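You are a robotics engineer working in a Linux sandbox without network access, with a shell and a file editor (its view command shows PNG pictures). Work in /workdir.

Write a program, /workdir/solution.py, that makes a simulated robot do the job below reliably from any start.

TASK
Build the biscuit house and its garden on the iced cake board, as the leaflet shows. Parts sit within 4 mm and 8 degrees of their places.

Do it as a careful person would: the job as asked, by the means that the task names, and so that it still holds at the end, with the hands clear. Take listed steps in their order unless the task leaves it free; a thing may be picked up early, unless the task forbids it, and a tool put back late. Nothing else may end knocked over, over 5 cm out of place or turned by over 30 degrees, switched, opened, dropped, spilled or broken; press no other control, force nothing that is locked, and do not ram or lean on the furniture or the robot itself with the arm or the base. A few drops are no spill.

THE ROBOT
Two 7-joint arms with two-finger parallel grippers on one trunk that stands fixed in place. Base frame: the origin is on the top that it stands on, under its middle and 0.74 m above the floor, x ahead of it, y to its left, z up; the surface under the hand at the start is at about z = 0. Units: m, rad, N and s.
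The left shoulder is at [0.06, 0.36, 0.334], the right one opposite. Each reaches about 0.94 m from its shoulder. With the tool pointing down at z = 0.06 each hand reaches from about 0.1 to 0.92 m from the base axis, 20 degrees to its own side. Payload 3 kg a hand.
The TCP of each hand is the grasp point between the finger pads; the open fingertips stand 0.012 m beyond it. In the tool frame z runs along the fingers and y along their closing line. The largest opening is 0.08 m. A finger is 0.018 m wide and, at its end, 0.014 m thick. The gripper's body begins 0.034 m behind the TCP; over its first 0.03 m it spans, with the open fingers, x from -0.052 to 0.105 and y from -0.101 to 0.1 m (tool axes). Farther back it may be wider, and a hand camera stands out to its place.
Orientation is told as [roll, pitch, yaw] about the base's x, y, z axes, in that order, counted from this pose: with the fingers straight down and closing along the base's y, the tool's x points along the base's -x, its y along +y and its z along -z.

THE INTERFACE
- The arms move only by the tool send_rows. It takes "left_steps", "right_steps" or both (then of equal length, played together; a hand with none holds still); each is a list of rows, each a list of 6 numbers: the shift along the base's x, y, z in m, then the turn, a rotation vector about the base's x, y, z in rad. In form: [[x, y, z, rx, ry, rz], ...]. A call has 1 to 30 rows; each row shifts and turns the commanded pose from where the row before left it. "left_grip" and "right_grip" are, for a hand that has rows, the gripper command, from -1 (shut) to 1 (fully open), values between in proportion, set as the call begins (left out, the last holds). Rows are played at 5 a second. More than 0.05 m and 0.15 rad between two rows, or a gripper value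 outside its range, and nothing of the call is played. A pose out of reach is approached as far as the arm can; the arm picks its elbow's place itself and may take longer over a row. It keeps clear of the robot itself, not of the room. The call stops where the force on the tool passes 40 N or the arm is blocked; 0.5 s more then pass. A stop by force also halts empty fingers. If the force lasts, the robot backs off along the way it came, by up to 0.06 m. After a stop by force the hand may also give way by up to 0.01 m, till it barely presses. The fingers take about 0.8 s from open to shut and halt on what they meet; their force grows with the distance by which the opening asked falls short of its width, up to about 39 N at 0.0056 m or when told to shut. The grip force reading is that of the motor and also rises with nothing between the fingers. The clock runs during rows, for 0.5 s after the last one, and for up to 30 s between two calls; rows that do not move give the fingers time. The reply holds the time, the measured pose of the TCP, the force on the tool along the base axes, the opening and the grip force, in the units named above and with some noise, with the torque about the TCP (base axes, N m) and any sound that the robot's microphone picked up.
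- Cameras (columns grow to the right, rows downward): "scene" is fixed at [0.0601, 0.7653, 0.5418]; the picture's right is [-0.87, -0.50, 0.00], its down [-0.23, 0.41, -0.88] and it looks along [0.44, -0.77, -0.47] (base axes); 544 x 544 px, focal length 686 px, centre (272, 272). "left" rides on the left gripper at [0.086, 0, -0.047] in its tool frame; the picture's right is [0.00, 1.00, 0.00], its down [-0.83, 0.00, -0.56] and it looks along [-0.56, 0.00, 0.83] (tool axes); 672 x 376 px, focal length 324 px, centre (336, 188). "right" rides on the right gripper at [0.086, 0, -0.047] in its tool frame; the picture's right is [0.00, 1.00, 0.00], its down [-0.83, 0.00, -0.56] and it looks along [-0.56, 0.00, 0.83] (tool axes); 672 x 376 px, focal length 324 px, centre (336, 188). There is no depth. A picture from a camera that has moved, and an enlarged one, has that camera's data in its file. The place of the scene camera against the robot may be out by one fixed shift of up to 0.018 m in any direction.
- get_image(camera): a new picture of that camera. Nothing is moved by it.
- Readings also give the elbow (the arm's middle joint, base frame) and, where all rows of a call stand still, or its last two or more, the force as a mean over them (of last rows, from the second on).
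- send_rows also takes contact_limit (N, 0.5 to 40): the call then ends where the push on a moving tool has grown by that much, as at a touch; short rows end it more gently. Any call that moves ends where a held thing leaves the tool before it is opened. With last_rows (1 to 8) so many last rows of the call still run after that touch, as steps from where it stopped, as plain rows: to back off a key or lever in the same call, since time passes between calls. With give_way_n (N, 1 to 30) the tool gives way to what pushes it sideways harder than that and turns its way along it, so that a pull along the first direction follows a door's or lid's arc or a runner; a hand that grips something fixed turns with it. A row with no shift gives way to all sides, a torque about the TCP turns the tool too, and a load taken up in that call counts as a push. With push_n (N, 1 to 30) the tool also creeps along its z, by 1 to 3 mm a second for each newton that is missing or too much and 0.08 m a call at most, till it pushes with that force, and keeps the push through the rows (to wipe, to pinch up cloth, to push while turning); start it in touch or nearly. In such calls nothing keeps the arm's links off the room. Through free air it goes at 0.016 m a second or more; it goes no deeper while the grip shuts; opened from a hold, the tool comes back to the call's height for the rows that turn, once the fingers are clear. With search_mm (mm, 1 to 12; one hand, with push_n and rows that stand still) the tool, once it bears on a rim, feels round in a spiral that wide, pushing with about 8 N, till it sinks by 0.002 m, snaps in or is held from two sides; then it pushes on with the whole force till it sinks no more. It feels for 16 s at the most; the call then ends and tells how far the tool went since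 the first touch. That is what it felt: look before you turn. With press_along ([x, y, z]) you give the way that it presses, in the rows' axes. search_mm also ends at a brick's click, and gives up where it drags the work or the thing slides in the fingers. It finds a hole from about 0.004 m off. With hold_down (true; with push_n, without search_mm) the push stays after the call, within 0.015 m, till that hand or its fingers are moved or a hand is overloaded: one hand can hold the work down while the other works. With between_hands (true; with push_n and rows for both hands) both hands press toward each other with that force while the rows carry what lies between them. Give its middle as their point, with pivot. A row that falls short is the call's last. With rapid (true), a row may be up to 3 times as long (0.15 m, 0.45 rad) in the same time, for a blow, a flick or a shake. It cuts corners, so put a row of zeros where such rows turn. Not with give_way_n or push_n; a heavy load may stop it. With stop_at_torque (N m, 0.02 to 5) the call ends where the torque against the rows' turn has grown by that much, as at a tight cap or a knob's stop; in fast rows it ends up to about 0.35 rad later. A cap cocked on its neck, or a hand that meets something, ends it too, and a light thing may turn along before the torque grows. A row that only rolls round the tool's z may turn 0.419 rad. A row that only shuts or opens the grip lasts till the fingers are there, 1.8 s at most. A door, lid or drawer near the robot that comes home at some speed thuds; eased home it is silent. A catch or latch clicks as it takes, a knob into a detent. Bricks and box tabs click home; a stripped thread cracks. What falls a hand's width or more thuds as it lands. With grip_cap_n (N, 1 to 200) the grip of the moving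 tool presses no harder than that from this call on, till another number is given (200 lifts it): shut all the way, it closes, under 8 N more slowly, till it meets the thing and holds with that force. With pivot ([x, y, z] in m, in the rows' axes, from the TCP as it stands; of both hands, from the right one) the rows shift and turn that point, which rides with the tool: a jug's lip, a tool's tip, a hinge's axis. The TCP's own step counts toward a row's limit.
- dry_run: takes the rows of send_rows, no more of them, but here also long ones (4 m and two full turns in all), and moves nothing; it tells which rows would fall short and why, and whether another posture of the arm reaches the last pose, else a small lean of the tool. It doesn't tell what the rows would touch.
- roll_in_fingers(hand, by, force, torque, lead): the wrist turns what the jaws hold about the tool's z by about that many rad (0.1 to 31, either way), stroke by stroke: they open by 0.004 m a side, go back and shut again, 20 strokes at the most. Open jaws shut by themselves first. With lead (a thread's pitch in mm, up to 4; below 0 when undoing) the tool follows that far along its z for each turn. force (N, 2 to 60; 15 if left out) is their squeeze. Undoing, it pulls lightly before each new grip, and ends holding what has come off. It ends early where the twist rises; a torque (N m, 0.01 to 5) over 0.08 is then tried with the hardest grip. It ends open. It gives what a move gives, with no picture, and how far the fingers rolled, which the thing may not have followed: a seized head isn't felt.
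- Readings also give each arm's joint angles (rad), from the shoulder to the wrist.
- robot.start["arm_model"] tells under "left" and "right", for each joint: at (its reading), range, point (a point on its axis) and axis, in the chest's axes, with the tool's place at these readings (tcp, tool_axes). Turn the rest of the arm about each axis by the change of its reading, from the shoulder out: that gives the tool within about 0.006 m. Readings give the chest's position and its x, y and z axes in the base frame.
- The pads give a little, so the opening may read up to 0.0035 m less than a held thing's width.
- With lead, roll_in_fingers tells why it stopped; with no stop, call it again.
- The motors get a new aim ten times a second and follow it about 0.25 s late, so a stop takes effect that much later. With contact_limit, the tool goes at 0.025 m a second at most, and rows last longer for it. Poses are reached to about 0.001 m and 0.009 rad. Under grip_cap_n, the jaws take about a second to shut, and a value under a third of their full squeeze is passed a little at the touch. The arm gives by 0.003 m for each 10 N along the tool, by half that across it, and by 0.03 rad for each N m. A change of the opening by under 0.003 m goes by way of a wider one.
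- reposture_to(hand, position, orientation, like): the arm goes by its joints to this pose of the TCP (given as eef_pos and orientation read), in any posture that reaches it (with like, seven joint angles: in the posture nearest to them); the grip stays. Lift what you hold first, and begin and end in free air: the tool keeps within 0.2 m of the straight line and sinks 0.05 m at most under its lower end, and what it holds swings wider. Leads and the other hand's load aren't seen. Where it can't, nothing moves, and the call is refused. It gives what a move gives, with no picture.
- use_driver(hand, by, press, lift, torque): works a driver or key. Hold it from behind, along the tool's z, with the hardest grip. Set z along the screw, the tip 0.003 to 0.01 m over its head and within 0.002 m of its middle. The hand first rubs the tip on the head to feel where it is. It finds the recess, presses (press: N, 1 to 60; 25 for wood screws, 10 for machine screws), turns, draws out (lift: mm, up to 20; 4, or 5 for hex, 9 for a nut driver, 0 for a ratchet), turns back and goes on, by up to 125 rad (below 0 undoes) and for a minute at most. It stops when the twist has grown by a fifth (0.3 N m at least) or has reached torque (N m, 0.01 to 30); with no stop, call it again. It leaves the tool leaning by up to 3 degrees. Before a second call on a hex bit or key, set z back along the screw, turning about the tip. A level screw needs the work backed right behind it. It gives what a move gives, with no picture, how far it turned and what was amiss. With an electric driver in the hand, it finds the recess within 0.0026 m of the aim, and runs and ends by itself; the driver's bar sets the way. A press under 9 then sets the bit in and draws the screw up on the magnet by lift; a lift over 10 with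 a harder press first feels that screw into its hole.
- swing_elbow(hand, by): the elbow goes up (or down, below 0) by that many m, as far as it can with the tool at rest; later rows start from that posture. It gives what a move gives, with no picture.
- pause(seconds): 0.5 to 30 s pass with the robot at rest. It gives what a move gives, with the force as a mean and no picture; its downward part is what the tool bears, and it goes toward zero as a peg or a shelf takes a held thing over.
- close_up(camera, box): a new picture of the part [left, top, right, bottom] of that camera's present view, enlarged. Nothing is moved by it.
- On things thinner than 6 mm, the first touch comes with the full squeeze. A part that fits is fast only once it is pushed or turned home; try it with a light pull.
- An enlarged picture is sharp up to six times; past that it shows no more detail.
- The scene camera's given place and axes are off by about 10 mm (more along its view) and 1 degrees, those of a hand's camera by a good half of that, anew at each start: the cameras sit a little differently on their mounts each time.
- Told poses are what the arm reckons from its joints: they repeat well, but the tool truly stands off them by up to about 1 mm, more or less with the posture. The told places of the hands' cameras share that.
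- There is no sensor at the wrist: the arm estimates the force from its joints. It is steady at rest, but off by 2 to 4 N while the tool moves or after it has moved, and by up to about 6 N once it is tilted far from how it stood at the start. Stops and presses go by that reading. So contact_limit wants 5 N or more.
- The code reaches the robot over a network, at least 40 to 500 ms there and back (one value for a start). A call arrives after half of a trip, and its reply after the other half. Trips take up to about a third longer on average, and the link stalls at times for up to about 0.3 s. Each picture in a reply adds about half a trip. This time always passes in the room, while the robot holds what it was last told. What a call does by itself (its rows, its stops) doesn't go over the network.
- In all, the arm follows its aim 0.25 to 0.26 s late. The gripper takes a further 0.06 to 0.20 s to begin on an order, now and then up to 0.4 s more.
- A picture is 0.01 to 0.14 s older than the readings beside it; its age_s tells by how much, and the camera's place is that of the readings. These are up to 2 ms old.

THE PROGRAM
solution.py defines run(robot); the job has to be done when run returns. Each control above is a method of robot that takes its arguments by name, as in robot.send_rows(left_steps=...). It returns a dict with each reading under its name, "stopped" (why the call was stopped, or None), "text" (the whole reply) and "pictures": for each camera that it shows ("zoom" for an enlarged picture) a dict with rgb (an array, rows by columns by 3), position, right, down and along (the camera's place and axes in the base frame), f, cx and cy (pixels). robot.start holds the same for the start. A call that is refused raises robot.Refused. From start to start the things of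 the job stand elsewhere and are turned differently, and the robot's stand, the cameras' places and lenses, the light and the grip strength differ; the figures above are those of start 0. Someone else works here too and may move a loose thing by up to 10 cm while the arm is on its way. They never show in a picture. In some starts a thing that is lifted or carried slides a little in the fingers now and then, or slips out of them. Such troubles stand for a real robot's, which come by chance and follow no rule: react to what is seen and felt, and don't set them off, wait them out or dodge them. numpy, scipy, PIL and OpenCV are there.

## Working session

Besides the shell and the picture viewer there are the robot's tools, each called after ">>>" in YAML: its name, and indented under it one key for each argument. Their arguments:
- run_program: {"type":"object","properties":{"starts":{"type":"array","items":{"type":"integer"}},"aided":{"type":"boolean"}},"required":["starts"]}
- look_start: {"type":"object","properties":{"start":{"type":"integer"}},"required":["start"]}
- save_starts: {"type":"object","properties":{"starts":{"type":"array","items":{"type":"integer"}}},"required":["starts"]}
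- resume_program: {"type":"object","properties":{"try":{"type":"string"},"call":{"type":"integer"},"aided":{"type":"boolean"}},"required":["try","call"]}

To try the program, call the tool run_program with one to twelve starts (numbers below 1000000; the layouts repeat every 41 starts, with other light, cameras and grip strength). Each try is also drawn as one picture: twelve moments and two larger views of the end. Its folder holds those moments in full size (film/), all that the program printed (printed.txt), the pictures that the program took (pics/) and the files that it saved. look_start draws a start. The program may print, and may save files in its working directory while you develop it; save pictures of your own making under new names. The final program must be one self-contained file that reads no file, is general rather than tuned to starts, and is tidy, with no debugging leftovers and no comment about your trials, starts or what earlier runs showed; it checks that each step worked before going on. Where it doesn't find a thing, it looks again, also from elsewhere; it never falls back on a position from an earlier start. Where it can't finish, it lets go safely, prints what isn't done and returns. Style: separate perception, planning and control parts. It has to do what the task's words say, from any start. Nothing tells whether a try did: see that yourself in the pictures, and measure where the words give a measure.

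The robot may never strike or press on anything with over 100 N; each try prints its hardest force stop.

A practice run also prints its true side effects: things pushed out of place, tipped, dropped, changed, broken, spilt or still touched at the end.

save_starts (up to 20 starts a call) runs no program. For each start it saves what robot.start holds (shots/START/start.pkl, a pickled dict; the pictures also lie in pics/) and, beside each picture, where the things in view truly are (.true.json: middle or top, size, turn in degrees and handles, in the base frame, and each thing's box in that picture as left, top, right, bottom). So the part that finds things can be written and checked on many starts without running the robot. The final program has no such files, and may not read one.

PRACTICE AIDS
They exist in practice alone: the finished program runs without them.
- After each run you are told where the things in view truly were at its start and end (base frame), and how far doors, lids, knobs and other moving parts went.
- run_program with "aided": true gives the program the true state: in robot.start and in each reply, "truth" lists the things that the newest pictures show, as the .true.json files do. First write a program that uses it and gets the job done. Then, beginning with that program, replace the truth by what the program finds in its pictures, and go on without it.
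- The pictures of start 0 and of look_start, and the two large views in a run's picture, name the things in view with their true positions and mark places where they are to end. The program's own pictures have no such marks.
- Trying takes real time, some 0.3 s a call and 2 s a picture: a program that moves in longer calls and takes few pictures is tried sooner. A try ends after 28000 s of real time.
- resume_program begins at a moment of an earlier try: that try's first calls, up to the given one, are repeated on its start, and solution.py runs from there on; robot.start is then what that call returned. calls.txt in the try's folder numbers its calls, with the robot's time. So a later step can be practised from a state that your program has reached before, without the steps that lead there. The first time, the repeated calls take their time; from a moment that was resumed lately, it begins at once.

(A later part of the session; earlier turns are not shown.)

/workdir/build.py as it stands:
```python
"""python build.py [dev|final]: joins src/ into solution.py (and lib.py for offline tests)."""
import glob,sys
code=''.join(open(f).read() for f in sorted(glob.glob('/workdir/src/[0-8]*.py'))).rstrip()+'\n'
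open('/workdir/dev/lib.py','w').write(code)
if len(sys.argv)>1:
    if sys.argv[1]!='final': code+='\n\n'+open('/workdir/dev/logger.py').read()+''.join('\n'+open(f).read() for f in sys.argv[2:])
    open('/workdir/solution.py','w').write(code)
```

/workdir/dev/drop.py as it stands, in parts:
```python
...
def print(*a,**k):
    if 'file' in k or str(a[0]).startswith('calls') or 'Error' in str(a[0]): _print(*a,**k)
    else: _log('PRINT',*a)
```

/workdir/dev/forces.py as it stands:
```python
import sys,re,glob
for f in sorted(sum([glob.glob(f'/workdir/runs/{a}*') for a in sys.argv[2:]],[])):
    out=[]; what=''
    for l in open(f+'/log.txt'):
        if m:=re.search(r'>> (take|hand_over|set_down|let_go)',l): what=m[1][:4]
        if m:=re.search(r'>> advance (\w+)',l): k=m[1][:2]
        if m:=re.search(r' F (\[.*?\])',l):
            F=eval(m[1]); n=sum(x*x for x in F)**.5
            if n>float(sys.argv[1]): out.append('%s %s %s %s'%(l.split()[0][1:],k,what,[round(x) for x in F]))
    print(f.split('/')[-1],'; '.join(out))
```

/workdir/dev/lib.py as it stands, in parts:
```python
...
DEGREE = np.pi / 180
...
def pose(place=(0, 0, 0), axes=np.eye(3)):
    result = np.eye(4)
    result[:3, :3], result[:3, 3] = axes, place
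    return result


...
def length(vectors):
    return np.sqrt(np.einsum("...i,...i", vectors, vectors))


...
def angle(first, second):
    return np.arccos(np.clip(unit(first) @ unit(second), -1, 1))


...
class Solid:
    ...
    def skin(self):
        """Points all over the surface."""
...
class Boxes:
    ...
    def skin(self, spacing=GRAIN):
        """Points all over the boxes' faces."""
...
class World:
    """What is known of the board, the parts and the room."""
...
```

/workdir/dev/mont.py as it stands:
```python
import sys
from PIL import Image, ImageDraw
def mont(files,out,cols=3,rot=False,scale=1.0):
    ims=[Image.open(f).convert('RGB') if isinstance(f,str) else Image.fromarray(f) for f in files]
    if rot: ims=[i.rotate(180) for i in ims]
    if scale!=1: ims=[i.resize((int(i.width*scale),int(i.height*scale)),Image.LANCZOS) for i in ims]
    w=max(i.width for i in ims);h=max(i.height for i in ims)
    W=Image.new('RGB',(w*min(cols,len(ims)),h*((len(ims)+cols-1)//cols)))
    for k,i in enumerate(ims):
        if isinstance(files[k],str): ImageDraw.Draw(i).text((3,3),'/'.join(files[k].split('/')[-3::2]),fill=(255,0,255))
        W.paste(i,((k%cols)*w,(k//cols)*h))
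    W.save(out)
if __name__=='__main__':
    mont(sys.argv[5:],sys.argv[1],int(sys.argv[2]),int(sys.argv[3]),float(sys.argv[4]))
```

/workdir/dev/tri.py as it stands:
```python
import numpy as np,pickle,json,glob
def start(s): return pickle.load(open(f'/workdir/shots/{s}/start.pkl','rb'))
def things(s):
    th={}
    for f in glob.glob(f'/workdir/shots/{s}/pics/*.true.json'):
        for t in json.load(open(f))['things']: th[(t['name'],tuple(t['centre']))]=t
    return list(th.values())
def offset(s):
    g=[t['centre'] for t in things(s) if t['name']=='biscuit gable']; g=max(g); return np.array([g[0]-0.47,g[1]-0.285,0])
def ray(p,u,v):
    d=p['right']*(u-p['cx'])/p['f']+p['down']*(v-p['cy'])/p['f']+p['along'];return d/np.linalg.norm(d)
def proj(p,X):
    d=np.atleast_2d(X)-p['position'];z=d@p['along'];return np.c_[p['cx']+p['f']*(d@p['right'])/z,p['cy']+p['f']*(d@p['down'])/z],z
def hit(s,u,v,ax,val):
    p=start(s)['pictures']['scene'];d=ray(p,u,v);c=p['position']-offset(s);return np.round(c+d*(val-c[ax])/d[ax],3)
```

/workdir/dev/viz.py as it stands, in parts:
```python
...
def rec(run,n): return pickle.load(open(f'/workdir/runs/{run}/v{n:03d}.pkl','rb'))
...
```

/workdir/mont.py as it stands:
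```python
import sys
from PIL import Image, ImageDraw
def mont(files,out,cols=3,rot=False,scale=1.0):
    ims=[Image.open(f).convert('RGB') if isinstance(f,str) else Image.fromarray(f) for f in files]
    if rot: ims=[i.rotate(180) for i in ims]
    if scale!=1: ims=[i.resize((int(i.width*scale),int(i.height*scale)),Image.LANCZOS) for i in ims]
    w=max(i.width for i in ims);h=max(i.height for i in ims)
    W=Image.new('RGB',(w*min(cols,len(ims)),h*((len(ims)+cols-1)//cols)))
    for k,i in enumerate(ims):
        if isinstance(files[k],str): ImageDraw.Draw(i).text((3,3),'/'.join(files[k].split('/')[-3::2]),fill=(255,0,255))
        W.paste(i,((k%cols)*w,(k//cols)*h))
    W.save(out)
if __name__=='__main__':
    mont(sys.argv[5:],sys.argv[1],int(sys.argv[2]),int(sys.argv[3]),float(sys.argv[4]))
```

```bash
cd /workdir; cat > dev/ends.py <<'E'
import sys; sys.path.insert(0,'/workdir/dev')
from viz import *
for f in sorted(sum([glob.glob(f'/workdir/runs/{a}*') for a in sys.argv[1:]],[])):
    run=f.split('/')[-1]; N=len(glob.glob(f+'/v*.pkl')); W=World(rec(run,N-1)['board']); out=[]; worst=(0,0)
    TT=[rec(run,n)['truth'] or [] for n in range(N-1,max(N-25,0),-1)]
    for pl in W.places:
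        c=(pl.skin.max(0)+pl.skin.min(0))/2; tilt=angle(pl.pose[:3,2],Z)/DEGREE
        t=next((t for T in TT for t in T if pl.kind.name in t['name'] and length(c-t['centre'])<.02),None)
        if t is None: out.append(pl.kind.name[:6]+'?'); continue
        e=length(c-t['centre'])*1e3,min(abs(t['tilt']-tilt),abs(180-t['tilt']-tilt)); worst=np.maximum(worst,e)
        if e[0]>2.6 or e[1]>3.5: out.append('%s %.1f %.0f'%(pl.kind.name[:6],*e))
    print(run,worst.round(1),out)
E
python dev/ends.py 026 027 028; cat dev/drop.py; python dev/forces.py 7 028
```

```text
026_start53 [2. 0.] ['orange?']
026_start56 [1.9 0. ] ['orange?']
026_start58 [3.9 0. ] ['gable 3.9 0', 'gable 3.4 0', 'roof 3.0 0', 'roof 3.0 0', 'short  3.3 0', 'tall t 3.2 0', 'tall t 3.4 0', 'fence 3.1 0', 'orange?', 'purple 3.5 0', 'yellow 2.8 0']
026_start60 [1.5 0. ] ['chimne?', 'short ?', 'short ?', 'tall t?', 'tall t?', 'fence?', 'fence?', 'orange?', 'purple?', 'yellow?']
026_start61 [2.4 0. ] ['orange?']
026_start63 [1.5 0. ] ['orange?']
026_start64 [2.3 0. ] ['orange?']
027_start65 [1.6 0. ] []
027_start66 [2. 0.] []
027_start67 [2.3 0. ] ['orange?']
027_start68 [2. 0.] ['orange?']
027_start70 [2. 0.] ['door?', 'roof?', 'roof?', 'chimne?', 'short ?', 'short ?', 'tall t?', 'tall t?', 'fence?', 'fence?', 'orange?', 'purple?', 'yellow?']
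027_start71 [2.2 0. ] ['orange?']
027_start72 [1.7 0. ] ['orange?']
028_start57 [1.5 0. ] ['orange?']
028_start70 [1.6 0. ] ['orange?']
028_start74 [2.7 0. ] ['chimne 2.7 0', 'orange?']
028_start75 [2.5 0. ] ['orange?']
028_start77 [1.8 0. ] ['orange?']
028_start81 [2.5 0. ] ['orange?']
028_start84 [1.9 0. ] ['orange?']
# harness: plates are dropped once, during the lift or on the way
_dropped=set(); _skip=set(); _P=0.7
def _rng(self): return _S.setdefault('rng',np.random.default_rng(int(abs(self.world.board[0,3])*1e8)))
def _release(self,hand,step):
    b=self.body; part,grip=b.held[hand]; _log('DROP',part.kind.name,_fmt(part.pose)); _S['arm']=None
    b._rows(hand,np.tile(step,(3,1)),**{hand+'_grip':float(2*(grip.width+.012)/WIDEST-1)}); b.set_fingers(hand,0)
_take0=Builder.take
def _take1(self,t):
    _take0(self,t); rng=_rng(self)
    if not t.part.kind.is_round and t.place and t.place not in _dropped:
        _dropped.add(t.place)
        if rng.random()<_P:
            if rng.random()<.25: _release(self,t.hand,np.r_[rng.normal(size=2)*.003,.004,0,0,0])
            else: _S['arm']=rng.uniform(.05,.85)
Builder.take=_take1
_swing0=Body.swing
def _swing1(self,hand,a,e):
    if _S.get('arm') and hand in self.held:
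        s=_S['arm']; _S['arm']=None; arm=self.arms[hand]; q=a+s*(e-a)
        if _swing0(self,hand,a,q):
            d=difference(arm.tool(q),arm.tool(q+.05*(e-a))); _release(_S['builder'],hand,d/max(1,length(d[:3])/.02,length(d[3:])/.1))
    return _swing0(self,hand,a,e)
Body.swing=_swing1
_plan0=Builder.plan
def _plan1(self,pl):
    r=_plan0(self,pl) if self.tries[pl]<8 else None
    if not r and (pl.kind not in self.world.missing() or self.tries[pl]>3): _skip.add(pl); _log('SKIP',pl.kind.name)
    return r
Builder.plan=_plan1
_filled0=Builder.is_filled
def _needs(self,pl):
    return [o for o in self.world.places[:self.world.places.index(pl)] if o.kind is not pl.kind and lies_over(pl,o)] if pl.kind in (ROOF,CHIMNEY,GABLE,TALL_TREE) else []
Builder.is_filled=lambda self,pl: pl in _skip or pl.kind.is_round or any(o in _skip or any(u in _skip for u in _needs(self,o)) for o in _needs(self,pl)) or _filled0(self,pl)
_meth('hand_over',lambda t:t.hand)
_meth('set_down',lambda h,s:'%s %s'%(_S['builder'].body.load(h).kind.name,'place' if any(length((s.goal-p.pose)[:,3])<.001 or p.kind is ROOF and s.goal[2,3]>.05 for p in _S['builder'].world.places) else 'aside'))
_print=print
def print(*a,**k):
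    if 'file' in k or str(a[0]).startswith('calls') or 'Error' in str(a[0]): _print(*a,**k)
    else: _log('PRINT',*a)
028_start57 
028_start70 219 ro take [-4, -6, -2]; 220 ro take [-6, -7, 3]; 221 ro take [-6, -6, 0]
028_start74 
028_start75 
028_start77 
028_start81 
028_start84 
```

```bash
cd /workdir && sed -i 's/max(N-25,0)/max(N-70,0)/' dev/ends.py && python dev/ends.py 028 && sed -i 's/if not t.part.kind.is_round and t.place/if t.place/; s/pl in _skip or pl.kind.is_round or/pl in _skip or/; s/_P=0.7/_P=0.6/' dev/drop.py && python build.py dev dev/drop.py
```

```text
028_start57 [1.5 0. ] ['orange?']
028_start70 [1.6 0. ] ['orange?']
028_start74 [2.7 0. ] ['chimne 2.7 0', 'orange?']
028_start75 [2.5 0. ] []
028_start77 [1.8 0. ] ['orange?']
028_start81 [2.5 0. ] ['orange?']
028_start84 [1.9 0. ] ['orange?']
```

>>> run_program:
  starts: [83,85,86,88,90,95]
  aided: true

```text
start 83: the program ran to its end; ended at 2418 s after 951 calls; force stops 0; side effects: none; picture: runs/029_start83/film.png
truly, at the start (base frame, m): biscuit wall middle [0.24, 0.285, 0.039], turned -90.0 degrees; biscuit roof middle [0.332, 0.285, 0.045], turned -90.0 degrees; biscuit gable middle [0.424, 0.285, 0.06], turned -90.0 degrees; biscuit fence middle [0.36, -0.24, 0.027], turned -90.0 degrees; short tree half middle [0.415, -0.24, 0.034], turned -90.0 degrees; tall tree half middle [0.47, -0.24, 0.048], turned -90.0 degrees; biscuit wall middle [0.286, 0.285, 0.039], turned -90.0 degrees; biscuit roof middle [0.378, 0.285, 0.045], turned -90.0 degrees; biscuit gable middle [0.47, 0.285, 0.06], turned -90.0 degrees; biscuit fence middle [0.36, -0.345, 0.027], turned -90.0 degrees; short tree half middle [0.415, -0.345, 0.034], turned -90.0 degrees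; tall tree half middle [0.47, -0.345, 0.048], turned -90.0 degrees; biscuit door middle [0.305, -0.24, 0.032], turned -90.0 degrees; biscuit chimney middle [0.278, -0.443, 0.021], turned -91.0 degrees; yellow gumdrop middle [0.181, -0.377, 0.01], turned 38.0 degrees; purple gumdrop middle [0.168, -0.126, 0.01], turned 170.0 degrees
truly, at the end (base frame, m): biscuit wall middle [0.391, 0.095, 0.052], turned -180.0 degrees; biscuit roof middle [0.39, 0.025, 0.101], turned 0.0 degrees; biscuit gable middle [0.434, 0.055, 0.073], turned 90.0 degrees; biscuit fence middle [0.257, 0.109, 0.04], turned -90.0 degrees; short tree half middle [0.35, -0.12, 0.047], turned -90.0 degrees; tall tree half middle [0.423, -0.07, 0.061], turned 179.0 degrees; biscuit wall middle [0.391, 0.015, 0.052], turned -180.0 degrees; biscuit roof middle [0.391, 0.085, 0.101], turned 0.0 degrees; biscuit gable middle [0.347, 0.055, 0.073], turned -90.0 degrees; biscuit fence middle [0.258, 0.0, 0.04], turned 91.0 degrees; short tree half middle [0.423, -0.069, 0.047], turned 90.0 degrees; tall tree half middle [0.349, -0.119, 0.061], turned -180.0 degrees; biscuit door middle [0.326, 0.054, 0.045], turned -90.0 degrees; biscuit chimney middle [0.389, 0.055, 0.138], turned 90.0 degrees; yellow gumdrop middle [0.319, -0.045, 0.033], turned -63.0 degrees; purple gumdrop middle [0.27, -0.083, 0.033], turned -61.0 degrees
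calls 895 views 225 clock 2417.9 cpu 298 MB 476

start 85: the program ran to its end; ended at 2219 s after 861 calls; force stops 0; side effects: none; picture: runs/029_start85/film.png
truly, at the start (base frame, m): biscuit wall middle [0.24, 0.285, 0.039], turned -90.0 degrees; biscuit roof middle [0.332, 0.285, 0.045], turned -90.0 degrees; biscuit gable middle [0.424, 0.285, 0.06], turned -90.0 degrees; biscuit fence middle [0.36, -0.24, 0.027], turned -90.0 degrees; short tree half middle [0.415, -0.24, 0.034], turned -90.0 degrees; tall tree half middle [0.47, -0.24, 0.048], turned -90.0 degrees; biscuit wall middle [0.286, 0.285, 0.039], turned -90.0 degrees; biscuit roof middle [0.378, 0.285, 0.045], turned -90.0 degrees; biscuit gable middle [0.47, 0.285, 0.06], turned -90.0 degrees; biscuit fence middle [0.36, -0.345, 0.027], turned -90.0 degrees; short tree half middle [0.415, -0.345, 0.034], turned -90.0 degrees; tall tree half middle [0.47, -0.345, 0.048], turned -90.0 degrees; biscuit door middle [0.305, -0.24, 0.032], turned -90.0 degrees; biscuit chimney middle [0.27, -0.36, 0.031], turned 166.0 degrees; yellow gumdrop middle [0.517, -0.185, 0.01], turned -145.0 degrees; purple gumdrop middle [0.523, -0.334, 0.01], turned -27.0 degrees
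truly, at the end (base frame, m): biscuit wall middle [0.39, 0.015, 0.052], turned -180.0 degrees; biscuit roof middle [0.332, 0.285, 0.045], turned -90.0 degrees; biscuit gable middle [0.417, 0.285, 0.06], turned -90.0 degrees; biscuit fence middle [0.257, 0.11, 0.04], turned -90.0 degrees; short tree half middle [0.423, -0.069, 0.047], turned 91.0 degrees; tall tree half middle [0.434, -0.111, 0.036], turned -107.0 degrees; biscuit wall middle [0.39, 0.095, 0.052], turned -1.0 degrees; biscuit roof middle [0.378, 0.285, 0.045], turned -90.0 degrees; biscuit gable middle [0.443, 0.268, 0.06], turned -90.0 degrees; biscuit fence middle [0.256, 0.0, 0.04], turned 90.0 degrees; short tree half middle [0.35, -0.12, 0.047], turned -90.0 degrees; tall tree half middle [0.35, -0.12, 0.061], turned 0.0 degrees; biscuit door middle [0.326, 0.055, 0.045], turned 89.0 degrees; biscuit chimney middle [0.271, -0.36, 0.031], turned 166.0 degrees; yellow gumdrop middle [0.32, -0.044, 0.033], turned 111.0 degrees; purple gumdrop middle [0.27, -0.083, 0.033], turned 65.0 degrees
calls 813 views 214 clock 2219.1 cpu 388 MB 479

start 86: the program ran to its end; ended at 2618 s after 1185 calls; force stops 0; side effects: none; picture: runs/029_start86/film.png
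truly, at the start (base frame, m): biscuit wall middle [0.24, 0.285, 0.039], turned -90.0 degrees; biscuit roof middle [0.332, 0.285, 0.045], turned -90.0 degrees; biscuit gable middle [0.424, 0.285, 0.06], turned -90.0 degrees; biscuit fence middle [0.36, -0.24, 0.027], turned -90.0 degrees; short tree half middle [0.415, -0.24, 0.034], turned -90.0 degrees; tall tree half middle [0.47, -0.24, 0.048], turned -90.0 degrees; biscuit wall middle [0.286, 0.285, 0.039], turned -90.0 degrees; biscuit roof middle [0.378, 0.285, 0.045], turned -90.0 degrees; biscuit gable middle [0.47, 0.285, 0.06], turned -90.0 degrees; biscuit fence middle [0.36, -0.345, 0.027], turned -90.0 degrees; short tree half middle [0.415, -0.345, 0.034], turned -90.0 degrees; tall tree half middle [0.47, -0.345, 0.048], turned -90.0 degrees; biscuit door middle [0.305, -0.24, 0.032], turned -90.0 degrees; biscuit chimney middle [0.258, -0.387, 0.031], turned 121.0 degrees; yellow gumdrop middle [0.204, -0.196, 0.01], turned 94.0 degrees; purple gumdrop middle [0.355, -0.423, 0.01], turned 68.0 degrees
truly, at the end (base frame, m): biscuit wall middle [0.391, 0.095, 0.052], turned 179.0 degrees; biscuit roof middle [0.165, 0.016, 0.003], turned 88.0 degrees; biscuit gable middle [0.347, 0.055, 0.073], turned 90.0 degrees; biscuit fence middle [0.256, 0.0, 0.04], turned -90.0 degrees; short tree half middle [0.423, -0.07, 0.047], turned 90.0 degrees; tall tree half middle [0.422, -0.07, 0.061], turned 178.0 degrees; biscuit wall middle [0.391, 0.015, 0.052], turned 180.0 degrees; biscuit roof middle [0.388, 0.024, 0.101], turned 180.0 degrees; biscuit gable middle [0.435, 0.054, 0.073], turned 90.0 degrees; biscuit fence middle [0.257, 0.111, 0.04], turned 89.0 degrees; short tree half middle [0.35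, -0.12, 0.047], turned -90.0 degrees; tall tree half middle [0.349, -0.119, 0.061], turned 180.0 degrees; biscuit door middle [0.325, 0.055, 0.045], turned 90.0 degrees; biscuit chimney middle [0.258, -0.387, 0.031], turned 121.0 degrees; yellow gumdrop middle [0.32, -0.043, 0.033], turned -163.0 degrees; purple gumdrop middle [0.27, -0.084, 0.033], turned 56.0 degrees
calls 1117 views 315 clock 2618.0 cpu 634 MB 451

start 88: the program ran to its end; ended at 2253 s after 1023 calls; force stops 0; side effects: none; picture: runs/029_start88/film.png
truly, at the start (base frame, m): biscuit wall middle [0.24, 0.235, 0.039], turned -90.0 degrees; biscuit roof middle [0.332, 0.235, 0.045], turned -90.0 degrees; biscuit gable middle [0.424, 0.235, 0.06], turned -90.0 degrees; biscuit fence middle [0.36, -0.29, 0.027], turned -90.0 degrees; short tree half middle [0.415, -0.29, 0.034], turned -90.0 degrees; tall tree half middle [0.47, -0.29, 0.048], turned -90.0 degrees; biscuit wall middle [0.286, 0.235, 0.039], turned -90.0 degrees; biscuit roof middle [0.378, 0.235, 0.045], turned -90.0 degrees; biscuit gable middle [0.47, 0.235, 0.06], turned -90.0 degrees; biscuit fence middle [0.36, -0.395, 0.027], turned -90.0 degrees; short tree half middle [0.415, -0.395, 0.034], turned -90.0 degrees; tall tree half middle [0.47, -0.395, 0.048], turned -90.0 degrees; biscuit door middle [0.305, -0.29, 0.032], turned -90.0 degrees; biscuit chimney middle [0.531, -0.245, 0.021], turned -140.0 degrees; purple gumdrop middle [0.251, -0.351, 0.02], turned 71.0 degrees; orange gumdrop middle [0.376, -0.484, 0.01], turned -158.0 degrees
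truly, at the end (base frame, m): biscuit wall middle [0.39, 0.041, 0.052], turned 179.0 degrees; biscuit roof middle [0.39, -0.03, 0.102], turned 0.0 degrees; biscuit gable middle [0.347, 0.001, 0.073], turned 90.0 degrees; biscuit fence middle [0.258, 0.056, 0.04], turned -90.0 degrees; short tree half middle [0.35, -0.175, 0.047], turned 89.0 degrees; tall tree half middle [0.423, -0.125, 0.061], turned 180.0 degrees; biscuit wall middle [0.39, -0.039, 0.052], turned 179.0 degrees; biscuit roof middle [0.39, 0.03, 0.101], turned 0.0 degrees; biscuit gable middle [0.433, 0.0, 0.073], turned -90.0 degrees; biscuit fence middle [0.258, -0.054, 0.04], turned -90.0 degrees; short tree half middle [0.422, -0.125, 0.047], turned -90.0 degrees; tall tree half middle [0.35, -0.174, 0.061], turned 179.0 degrees; biscuit door middle [0.326, 0.0, 0.045], turned 90.0 degrees; biscuit chimney middle [0.39, 0.0, 0.138], turned -90.0 degrees; yellow gumdrop middle [0.32, -0.099, 0.033], turned -38.0 degrees; purple gumdrop middle [0.271, -0.137, 0.033], turned 111.0 degrees
calls 971 views 269 clock 2253.3 cpu 407 MB 566

start 90: the program ran to its end; ended at 3096 s after 1352 calls; force stops 0; side effects: none; picture: runs/029_start90/film.png
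truly, at the start (base frame, m): biscuit wall middle [0.24, 0.285, 0.039], turned -90.0 degrees; biscuit roof middle [0.332, 0.285, 0.045], turned -90.0 degrees; biscuit gable middle [0.424, 0.285, 0.06], turned -90.0 degrees; biscuit fence middle [0.36, -0.24, 0.027], turned -90.0 degrees; short tree half middle [0.415, -0.24, 0.034], turned -90.0 degrees; tall tree half middle [0.47, -0.24, 0.048], turned -90.0 degrees; biscuit wall middle [0.286, 0.285, 0.039], turned -90.0 degrees; biscuit roof middle [0.378, 0.285, 0.045], turned -90.0 degrees; biscuit gable middle [0.47, 0.285, 0.06], turned -90.0 degrees; biscuit fence middle [0.36, -0.345, 0.027], turned -90.0 degrees; short tree half middle [0.415, -0.345, 0.034], turned -90.0 degrees; tall tree half middle [0.47, -0.345, 0.048], turned -90.0 degrees; biscuit door middle [0.305, -0.24, 0.032], turned -90.0 degrees; biscuit chimney middle [0.532, -0.322, 0.021], turned -120.0 degrees; yellow gumdrop middle [0.231, -0.235, 0.02], turned -77.0 degrees; purple gumdrop middle [0.2, -0.277, 0.01], turned -4.0 degrees
truly, at the end (base frame, m): biscuit wall middle [0.39, 0.016, 0.052], turned -180.0 degrees; biscuit roof middle [0.184, -0.005, 0.035], turned 89.0 degrees; biscuit gable middle [0.435, 0.056, 0.073], turned -90.0 degrees; biscuit fence middle [0.257, 0.111, 0.04], turned -90.0 degrees; short tree half middle [0.423, -0.07, 0.047], turned -90.0 degrees; tall tree half middle [0.423, -0.07, 0.061], turned 0.0 degrees; biscuit wall middle [0.391, 0.096, 0.052], turned 180.0 degrees; biscuit roof middle [0.175, 0.195, 0.035], turned -90.0 degrees; biscuit gable middle [0.479, 0.271, 0.06], turned -90.0 degrees; biscuit fence middle [0.257, 0.0, 0.04], turned 90.0 degrees; short tree half middle [0.351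, -0.119, 0.047], turned -89.0 degrees; tall tree half middle [0.35, -0.121, 0.061], turned -1.0 degrees; biscuit door middle [0.327, 0.055, 0.045], turned 89.0 degrees; biscuit chimney middle [0.532, -0.322, 0.021], turned -120.0 degrees; yellow gumdrop middle [0.322, -0.044, 0.033], turned 179.0 degrees; purple gumdrop middle [0.269, -0.083, 0.033], turned 157.0 degrees
calls 1276 views 324 clock 3096.4 cpu 806 MB 509

start 95: the program ran to its end; ended at 2634 s after 1096 calls; force stops 0; side effects: none; picture: runs/029_start95/film.png
truly, at the start (base frame, m): biscuit wall middle [0.24, 0.185, 0.039], turned -90.0 degrees; biscuit roof middle [0.332, 0.185, 0.045], turned -90.0 degrees; biscuit gable middle [0.424, 0.185, 0.06], turned -90.0 degrees; biscuit fence middle [0.36, -0.34, 0.027], turned -90.0 degrees; short tree half middle [0.415, -0.34, 0.034], turned -90.0 degrees; tall tree half middle [0.47, -0.34, 0.048], turned -90.0 degrees; biscuit wall middle [0.286, 0.185, 0.039], turned -90.0 degrees; biscuit roof middle [0.378, 0.185, 0.045], turned -90.0 degrees; biscuit gable middle [0.47, 0.185, 0.06], turned -90.0 degrees; biscuit fence middle [0.36, -0.445, 0.027], turned -90.0 degrees; short tree half middle [0.415, -0.445, 0.034], turned -90.0 degrees; tall tree half middle [0.47, -0.445, 0.048], turned -90.0 degrees; biscuit door middle [0.305, -0.34, 0.032], turned -90.0 degrees; biscuit chimney middle [0.166, -0.236, 0.021], turned 68.0 degrees; purple gumdrop middle [0.169, -0.134, 0.01], turned -99.0 degrees; biscuit house leaflet middle [0.62, 0.085, 0.133], turned -90.0 degrees
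truly, at the end (base frame, m): biscuit wall middle [0.391, -0.085, 0.052], turned -180.0 degrees; biscuit roof middle [0.389, -0.015, 0.101], turned 0.0 degrees; biscuit gable middle [0.434, -0.045, 0.073], turned -90.0 degrees; biscuit fence middle [0.257, 0.009, 0.04], turned -89.0 degrees; short tree half middle [0.351, -0.22, 0.047], turned -90.0 degrees; tall tree half middle [0.423, -0.17, 0.061], turned 180.0 degrees; biscuit wall middle [0.39, -0.006, 0.052], turned -180.0 degrees; biscuit roof middle [0.39, -0.075, 0.102], turned 0.0 degrees; biscuit gable middle [0.346, -0.045, 0.073], turned -90.0 degrees; biscuit fence middle [0.258, -0.099, 0.04], turned 90.0 degrees; short tree half middle [0.424, -0.17, 0.047], turned 91.0 degrees; tall tree half middle [0.351, -0.22, 0.061], turned 180.0 degrees; biscuit door middle [0.326, -0.045, 0.045], turned 90.0 degrees; biscuit chimney middle [0.391, -0.046, 0.138], turned -90.0 degrees; yellow gumdrop middle [0.32, -0.145, 0.033], turned 120.0 degrees; purple gumdrop middle [0.27, -0.183, 0.033], turned 110.0 degrees
calls 1036 views 270 clock 2633.9 cpu 432 MB 568
```

```bash
cd /workdir; ls runs | tail -8; python dev/story.py 029 2>&1 | cut -c1-220 | head -150
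```

```text
028_start81
028_start84
029_start83
029_start85
029_start86
029_start88
029_start90
029_start95

== 029_start83
 156 gable: !158 slipped out of finge, S ga 0/64, r[1 0 84] ga>p, r[0 -3 29] do>p, 
 219 door: !221 slipped out of finge, S do 79/0, r[-0 11 2] H do>a, r[0 -3 29] do>p, l[0 0 61] ro>p, l[65 0 37] ro>p, !355 has slid in fingers, ro>p, r[-1 0 41] ch>p, l[0 0 44] 
 416 short: !418 slipped out of finge, S sh -0/0 sup0.85, r[1 0 40] sh>p, 
 449 short: !451 slipped out of finge, S sh -0/0, r[0 0 31] sh>p, r[3 0 43] sh>p, l[0 0 63] ta>p, r[0 0 63] ta>p, 
 551 tall: !553 slipped out of finge, S ta 99/-19 sup0.88, r[-3 12 13] H ta>p, r[3 0 29] fe>p, l[27 0 28] fe>p, 
 656 fence: !658 slipped out of finge, S fe 97/-11, l[3 11 17] H !694 other hand did not g, H fe>p, r[3 0 19] or>p, l[0 0 19] 
 778 purple: !780 slipped out of finge, S pu 0/0, l[-5 0 18] ye>p, l[0 0 19] pu>p, 
== 029_start85
 81 wall: !83 slipped out of finge, S wa 70/-1 sup0.83, l[60 7 29] 
 133 wall: !135 slipped out of finge, S wa 90/-1, r[26 0 49] wa>p, l[55 8 29] H wa>p, l[0 0 84] ga>p, 
 229 gable: !231 slipped out of finge, S ga 33/-5 sup0.63, SKIP !257 no gable can be brou, SKIP !259 no gable can be brou, l[0 0 36] do>p, r[1 0 40] sh>p, 
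 297 short: !299 slipped out of finge, S sh -0/0, l[0 0 40] sh>p, l[1 0 40] sh>p, r[0 0 63] ta>p, 
 383 tall: !385 slipped out of finge, S ta 79/-18, l[0 0 63] ta>p, 
 418 tall: !420 slipped out of finge, S ta 103/-36, r[6 7 41] H letgo !457 could not be set on , S ta 90/1, l[0 12 22] H !501 other hand did not g, H !514 other hand did not g, H ta>p, SKIP !552 no tall tree half ca, r[1
 565 fence: !567 slipped out of finge, S fe 114/-0, l[1 0 27] fe>p, l[0 6 3] H !637 other hand did not g, H !653 other hand did not g, H fe>p, l[0 0 19] 
 696 orange: !698 slipped out of finge, S or 0/0, r[0 0 19] pu>p, l[0 0 19] ye>p, l[0 0 19] or>p, 
== 029_start86
 80 wall: !82 slipped out of finge, S wa 0/0, r[0 0 49] wa>p, 
 105 wall: !107 slipped out of finge, S wa 0/9, r[0 0 49] wa>p, r[25 0 49] wa>p, l[0 0 84] ga>p, 
 181 gable: !183 slipped out of finge, S ga 41/-0, l[0 0 84] 
 221 gable: !223 slipped out of finge, S ga 0/0, l[0 0 84] ga>p, r[-1 0 61] ro>a, r[63 0 48] ro>a, S ga 90/-1, l[-59 11 29] H !404 other hand did not g, H !420 other hand did not g, H !434 other hand did not g, H ga>p, r
 532 roof: !534 slipped out of finge, S ro 89/0, r[0 0 61] ro>p, SKIP !607 no roof can be broug, l[1 0 40] sh>p, r[1 0 40] sh>p, 
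 645 short: !647 slipped out of finge, S sh 0/-0, l[0 0 31] sh>p, l[0 0 63] ta>p, r[0 0 63] ta>p, r[27 0 28] 
 762 fence: !764 slipped out of finge, S fe 88/-1 sup0.88, l[27 0 28] fe>p, 
 794 fence: !796 slipped out of finge, S fe 89/0, l[0 6 3] H !840 other hand did not g, H !853 other hand did not g, H !868 other hand did not g, H fe>p, r[32 12 17] H fe>p, !934 right arm did not ar, fe>p, l[0 0 19] or>
 1056 yellow: !1058 slipped out of finge, S ye -0/0, l[3 0 19] ye>p, 
== 029_start88
 133 gable: !135 slipped out of finge, S ga 0/8, l[0 0 84] ga>p, l[0 0 84] ga>p, r[0 -3 29] do>p, l[0 0 61] ro>p, 
 234 roof: !236 slipped out of finge, S ro -38/-6 sup0.86, r[1 0 61] ro>p, 
 265 roof: !267 slipped out of finge, S ro 162/-0 sup0.89, l[0 0 61] ro>p, l[66 0 46] ro>p, l[0 0 41] !366 chimney is not where, S ch 0/0, r[0 0 41] ch>p, l[0 0 44] sh>p, 
 432 short: !434 slipped out of finge, S sh -0/-0, l[0 0 31] sh>p, r[2 0 44] sh>p, r[2 0 68] ta>p, r[0 0 63] ta>p, r[3 0 29] 
 550 fence: !552 slipped out of finge, S fe -1/-1, l[27 0 28] 
 571 fence: !573 slipped out of finge, S fe 87/0, r[27 0 28] fe>p, r[0 12 3] H !646 other hand did not g, H !659 other hand did not g, H fe>p, r[3 0 19] or>p, 
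 707 orange: !709 slipped out of finge, S or -0/-0, l[0 0 19] pu>p, 
 749 purple: !751 slipped out of finge, S pu 0/0, l[5 -1 18] ye>a, l[0 0 19] !815 slipped out of finge, S or -0/0, l[0 0 19] pu>p, l[3 0 19] ye>p, l[0 0 19] or>p, 
== 029_start90
 84 wall: !86 slipped out of finge, S wa 0/6, r[0 0 49] wa>p, r[25 0 49] wa>p, l[0 0 84] ga>p, 
 160 gable: !162 slipped out of finge, S ga 41/-0, l[0 0 84] ga>p, 
 194 gable: !196 slipped out of finge, S ga 11/0, r[-1 0 61] ro>a, r[63 0 48] ro>a, r[0 0 84] ga>p, SKIP !323 no gable can be brou, r[0 -3 29] do>p, l[0 0 44] sh>p, 
 364 short: !366 slipped out of finge, S sh 96/-12, r[1 0 40] sh>p, 
 391 short: !393 slipped out of finge, S sh 39/-0, l[-3 9 14] H sh>p, r[0 8 23] sh>p, !486 has slid in fingers, H letgo !495 could not be set on , S sh 92/-1, l[0 12 26] !538 fingers did not get , l[0 12 26] !560 fingers
 689 tall: !691 slipped out of finge, S ta 0/0, l[0 0 63] ta>p, l[0 0 63] ta>p, r[1 0 27] fe>p, 
 760 fence: !762 slipped out of finge, S fe 0/0, l[1 0 27] fe>p, 
 783 fence: !785 slipped out of finge, S fe 121/-1, r[1 0 27] fe>p, l[0 12 2] H !844 has slid in fingers, H fe>a, r[26 0 28] fe>p, l[0 0 19] or>p, 
 928 orange: !930 slipped out of finge, S or -180/0, l[0 0 19] pu>p, l[0 0 19] ye>p, 
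 992 yellow: !994 slipped out of finge, S ye 96/-0, r[-7 0 2] or>a, l[-0 10 8] ye>a, r[9 0 14] or>p, !1128 met something on way, or>p, !1149 met something on way, or>a, r[-7 0 16] ye>a, l[0 0 19] ye>p, l[0 0 19] or>p, 
== 029_start95
 108 wall: !110 slipped out of finge, S wa -0/0, r[0 0 49] wa>p, l[0 0 84] ga>p, 
 158 gable: !160 slipped out of finge, S ga 40/-0, l[0 0 84] ga>p, r[0 0 61] ro>a, r[64 0 48] ro>a, r[0 0 84] ga>p, l[0 -3 29] do>p, l[0 0 61] ro>p, l[0 0 61] ro>a, l[65 0 33] ro>p, l[-1 0 41] ch>p, 
 414 chimney: !416 slipped out of finge, S ch 0/0, l[0 0 41] ch>p, r[0 0 44] sh>p, 
 467 short: !469 slipped out of finge, S sh -0/-0, r[0 -2 30] sh>p, r[2 0 44] sh>p, r[2 0 68] ta>p, 
 553 tall: !555 slipped out of finge, S ta 91/-3, r[2 0 66] ta>p, r[-18 12 3] !614 fingers did not get , r[-18 12 3] H ta>p, r[3 0 29] fe>p, 
 675 fence: !677 slipped out of finge, S fe -0/1 sup0.86, l[27 0 28] fe>p, 
 708 fence: !710 slipped out of finge, S fe 64/-0, r[3 0 29] fe>p, r[0 4 28] fe>a, !785 has slid in fingers, H letgo !792 could not be set on , S fe 0/1 sup0.88, r[-2 0 27] fe>p, r[-3 0 19] or>p, l[0 0 19] pu>p, l[-3 0 1
 959 yellow: !961 slipped out of finge, S ye -0/0, l[3 0 19] ye>p, 
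```

```bash
cd /workdir; wc -l src/*; cat dev/drop.py
```

```text
   216 src/00_head.py
   193 src/10_kit.py
   153 src/20_robot.py
   585 src/30_see.py
   500 src/40_plan.py
   135 src/50_body.py
   422 src/60_task.py
  2204 total
# harness: plates are dropped once, during the lift or on the way
_dropped=set(); _skip=set(); _P=0.6
def _rng(self): return _S.setdefault('rng',np.random.default_rng(int(abs(self.world.board[0,3])*1e8)))
def _release(self,hand,step):
    b=self.body; part,grip=b.held[hand]; _log('DROP',part.kind.name,_fmt(part.pose)); _S['arm']=None
    b._rows(hand,np.tile(step,(3,1)),**{hand+'_grip':float(2*(grip.width+.012)/WIDEST-1)}); b.set_fingers(hand,0)
_take0=Builder.take
def _take1(self,t):
    _take0(self,t); rng=_rng(self)
    if t.place and t.place not in _dropped:
        _dropped.add(t.place)
        if rng.random()<_P:
            if rng.random()<.25: _release(self,t.hand,np.r_[rng.normal(size=2)*.003,.004,0,0,0])
            else: _S['arm']=rng.uniform(.05,.85)
Builder.take=_take1
_swing0=Body.swing
def _swing1(self,hand,a,e):
    if _S.get('arm') and hand in self.held:
        s=_S['arm']; _S['arm']=None; arm=self.arms[hand]; q=a+s*(e-a)
        if _swing0(self,hand,a,q):
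            d=difference(arm.tool(q),arm.tool(q+.05*(e-a))); _release(_S['builder'],hand,d/max(1,length(d[:3])/.02,length(d[3:])/.1))
    return _swing0(self,hand,a,e)
Body.swing=_swing1
_plan0=Builder.plan
def _plan1(self,pl):
    r=_plan0(self,pl) if self.tries[pl]<8 else None
    if not r and (pl.kind not in self.world.missing() or self.tries[pl]>3): _skip.add(pl); _log('SKIP',pl.kind.name)
    return r
Builder.plan=_plan1
_filled0=Builder.is_filled
def _needs(self,pl):
    return [o for o in self.world.places[:self.world.places.index(pl)] if o.kind is not pl.kind and lies_over(pl,o)] if pl.kind in (ROOF,CHIMNEY,GABLE,TALL_TREE) else []
Builder.is_filled=lambda self,pl: pl in _skip or any(o in _skip or any(u in _skip for u in _needs(self,o)) for o in _needs(self,pl)) or _filled0(self,pl)
_meth('hand_over',lambda t:t.hand)
_meth('set_down',lambda h,s:'%s %s'%(_S['builder'].body.load(h).kind.name,'place' if any(length((s.goal-p.pose)[:,3])<.001 or p.kind is ROOF and s.goal[2,3]>.05 for p in _S['builder'].world.places) else 'aside'))
_print=print
def print(*a,**k):
    if 'file' in k or str(a[0]).startswith('calls') or 'Error' in str(a[0]): _print(*a,**k)
    else: _log('PRINT',*a)
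```

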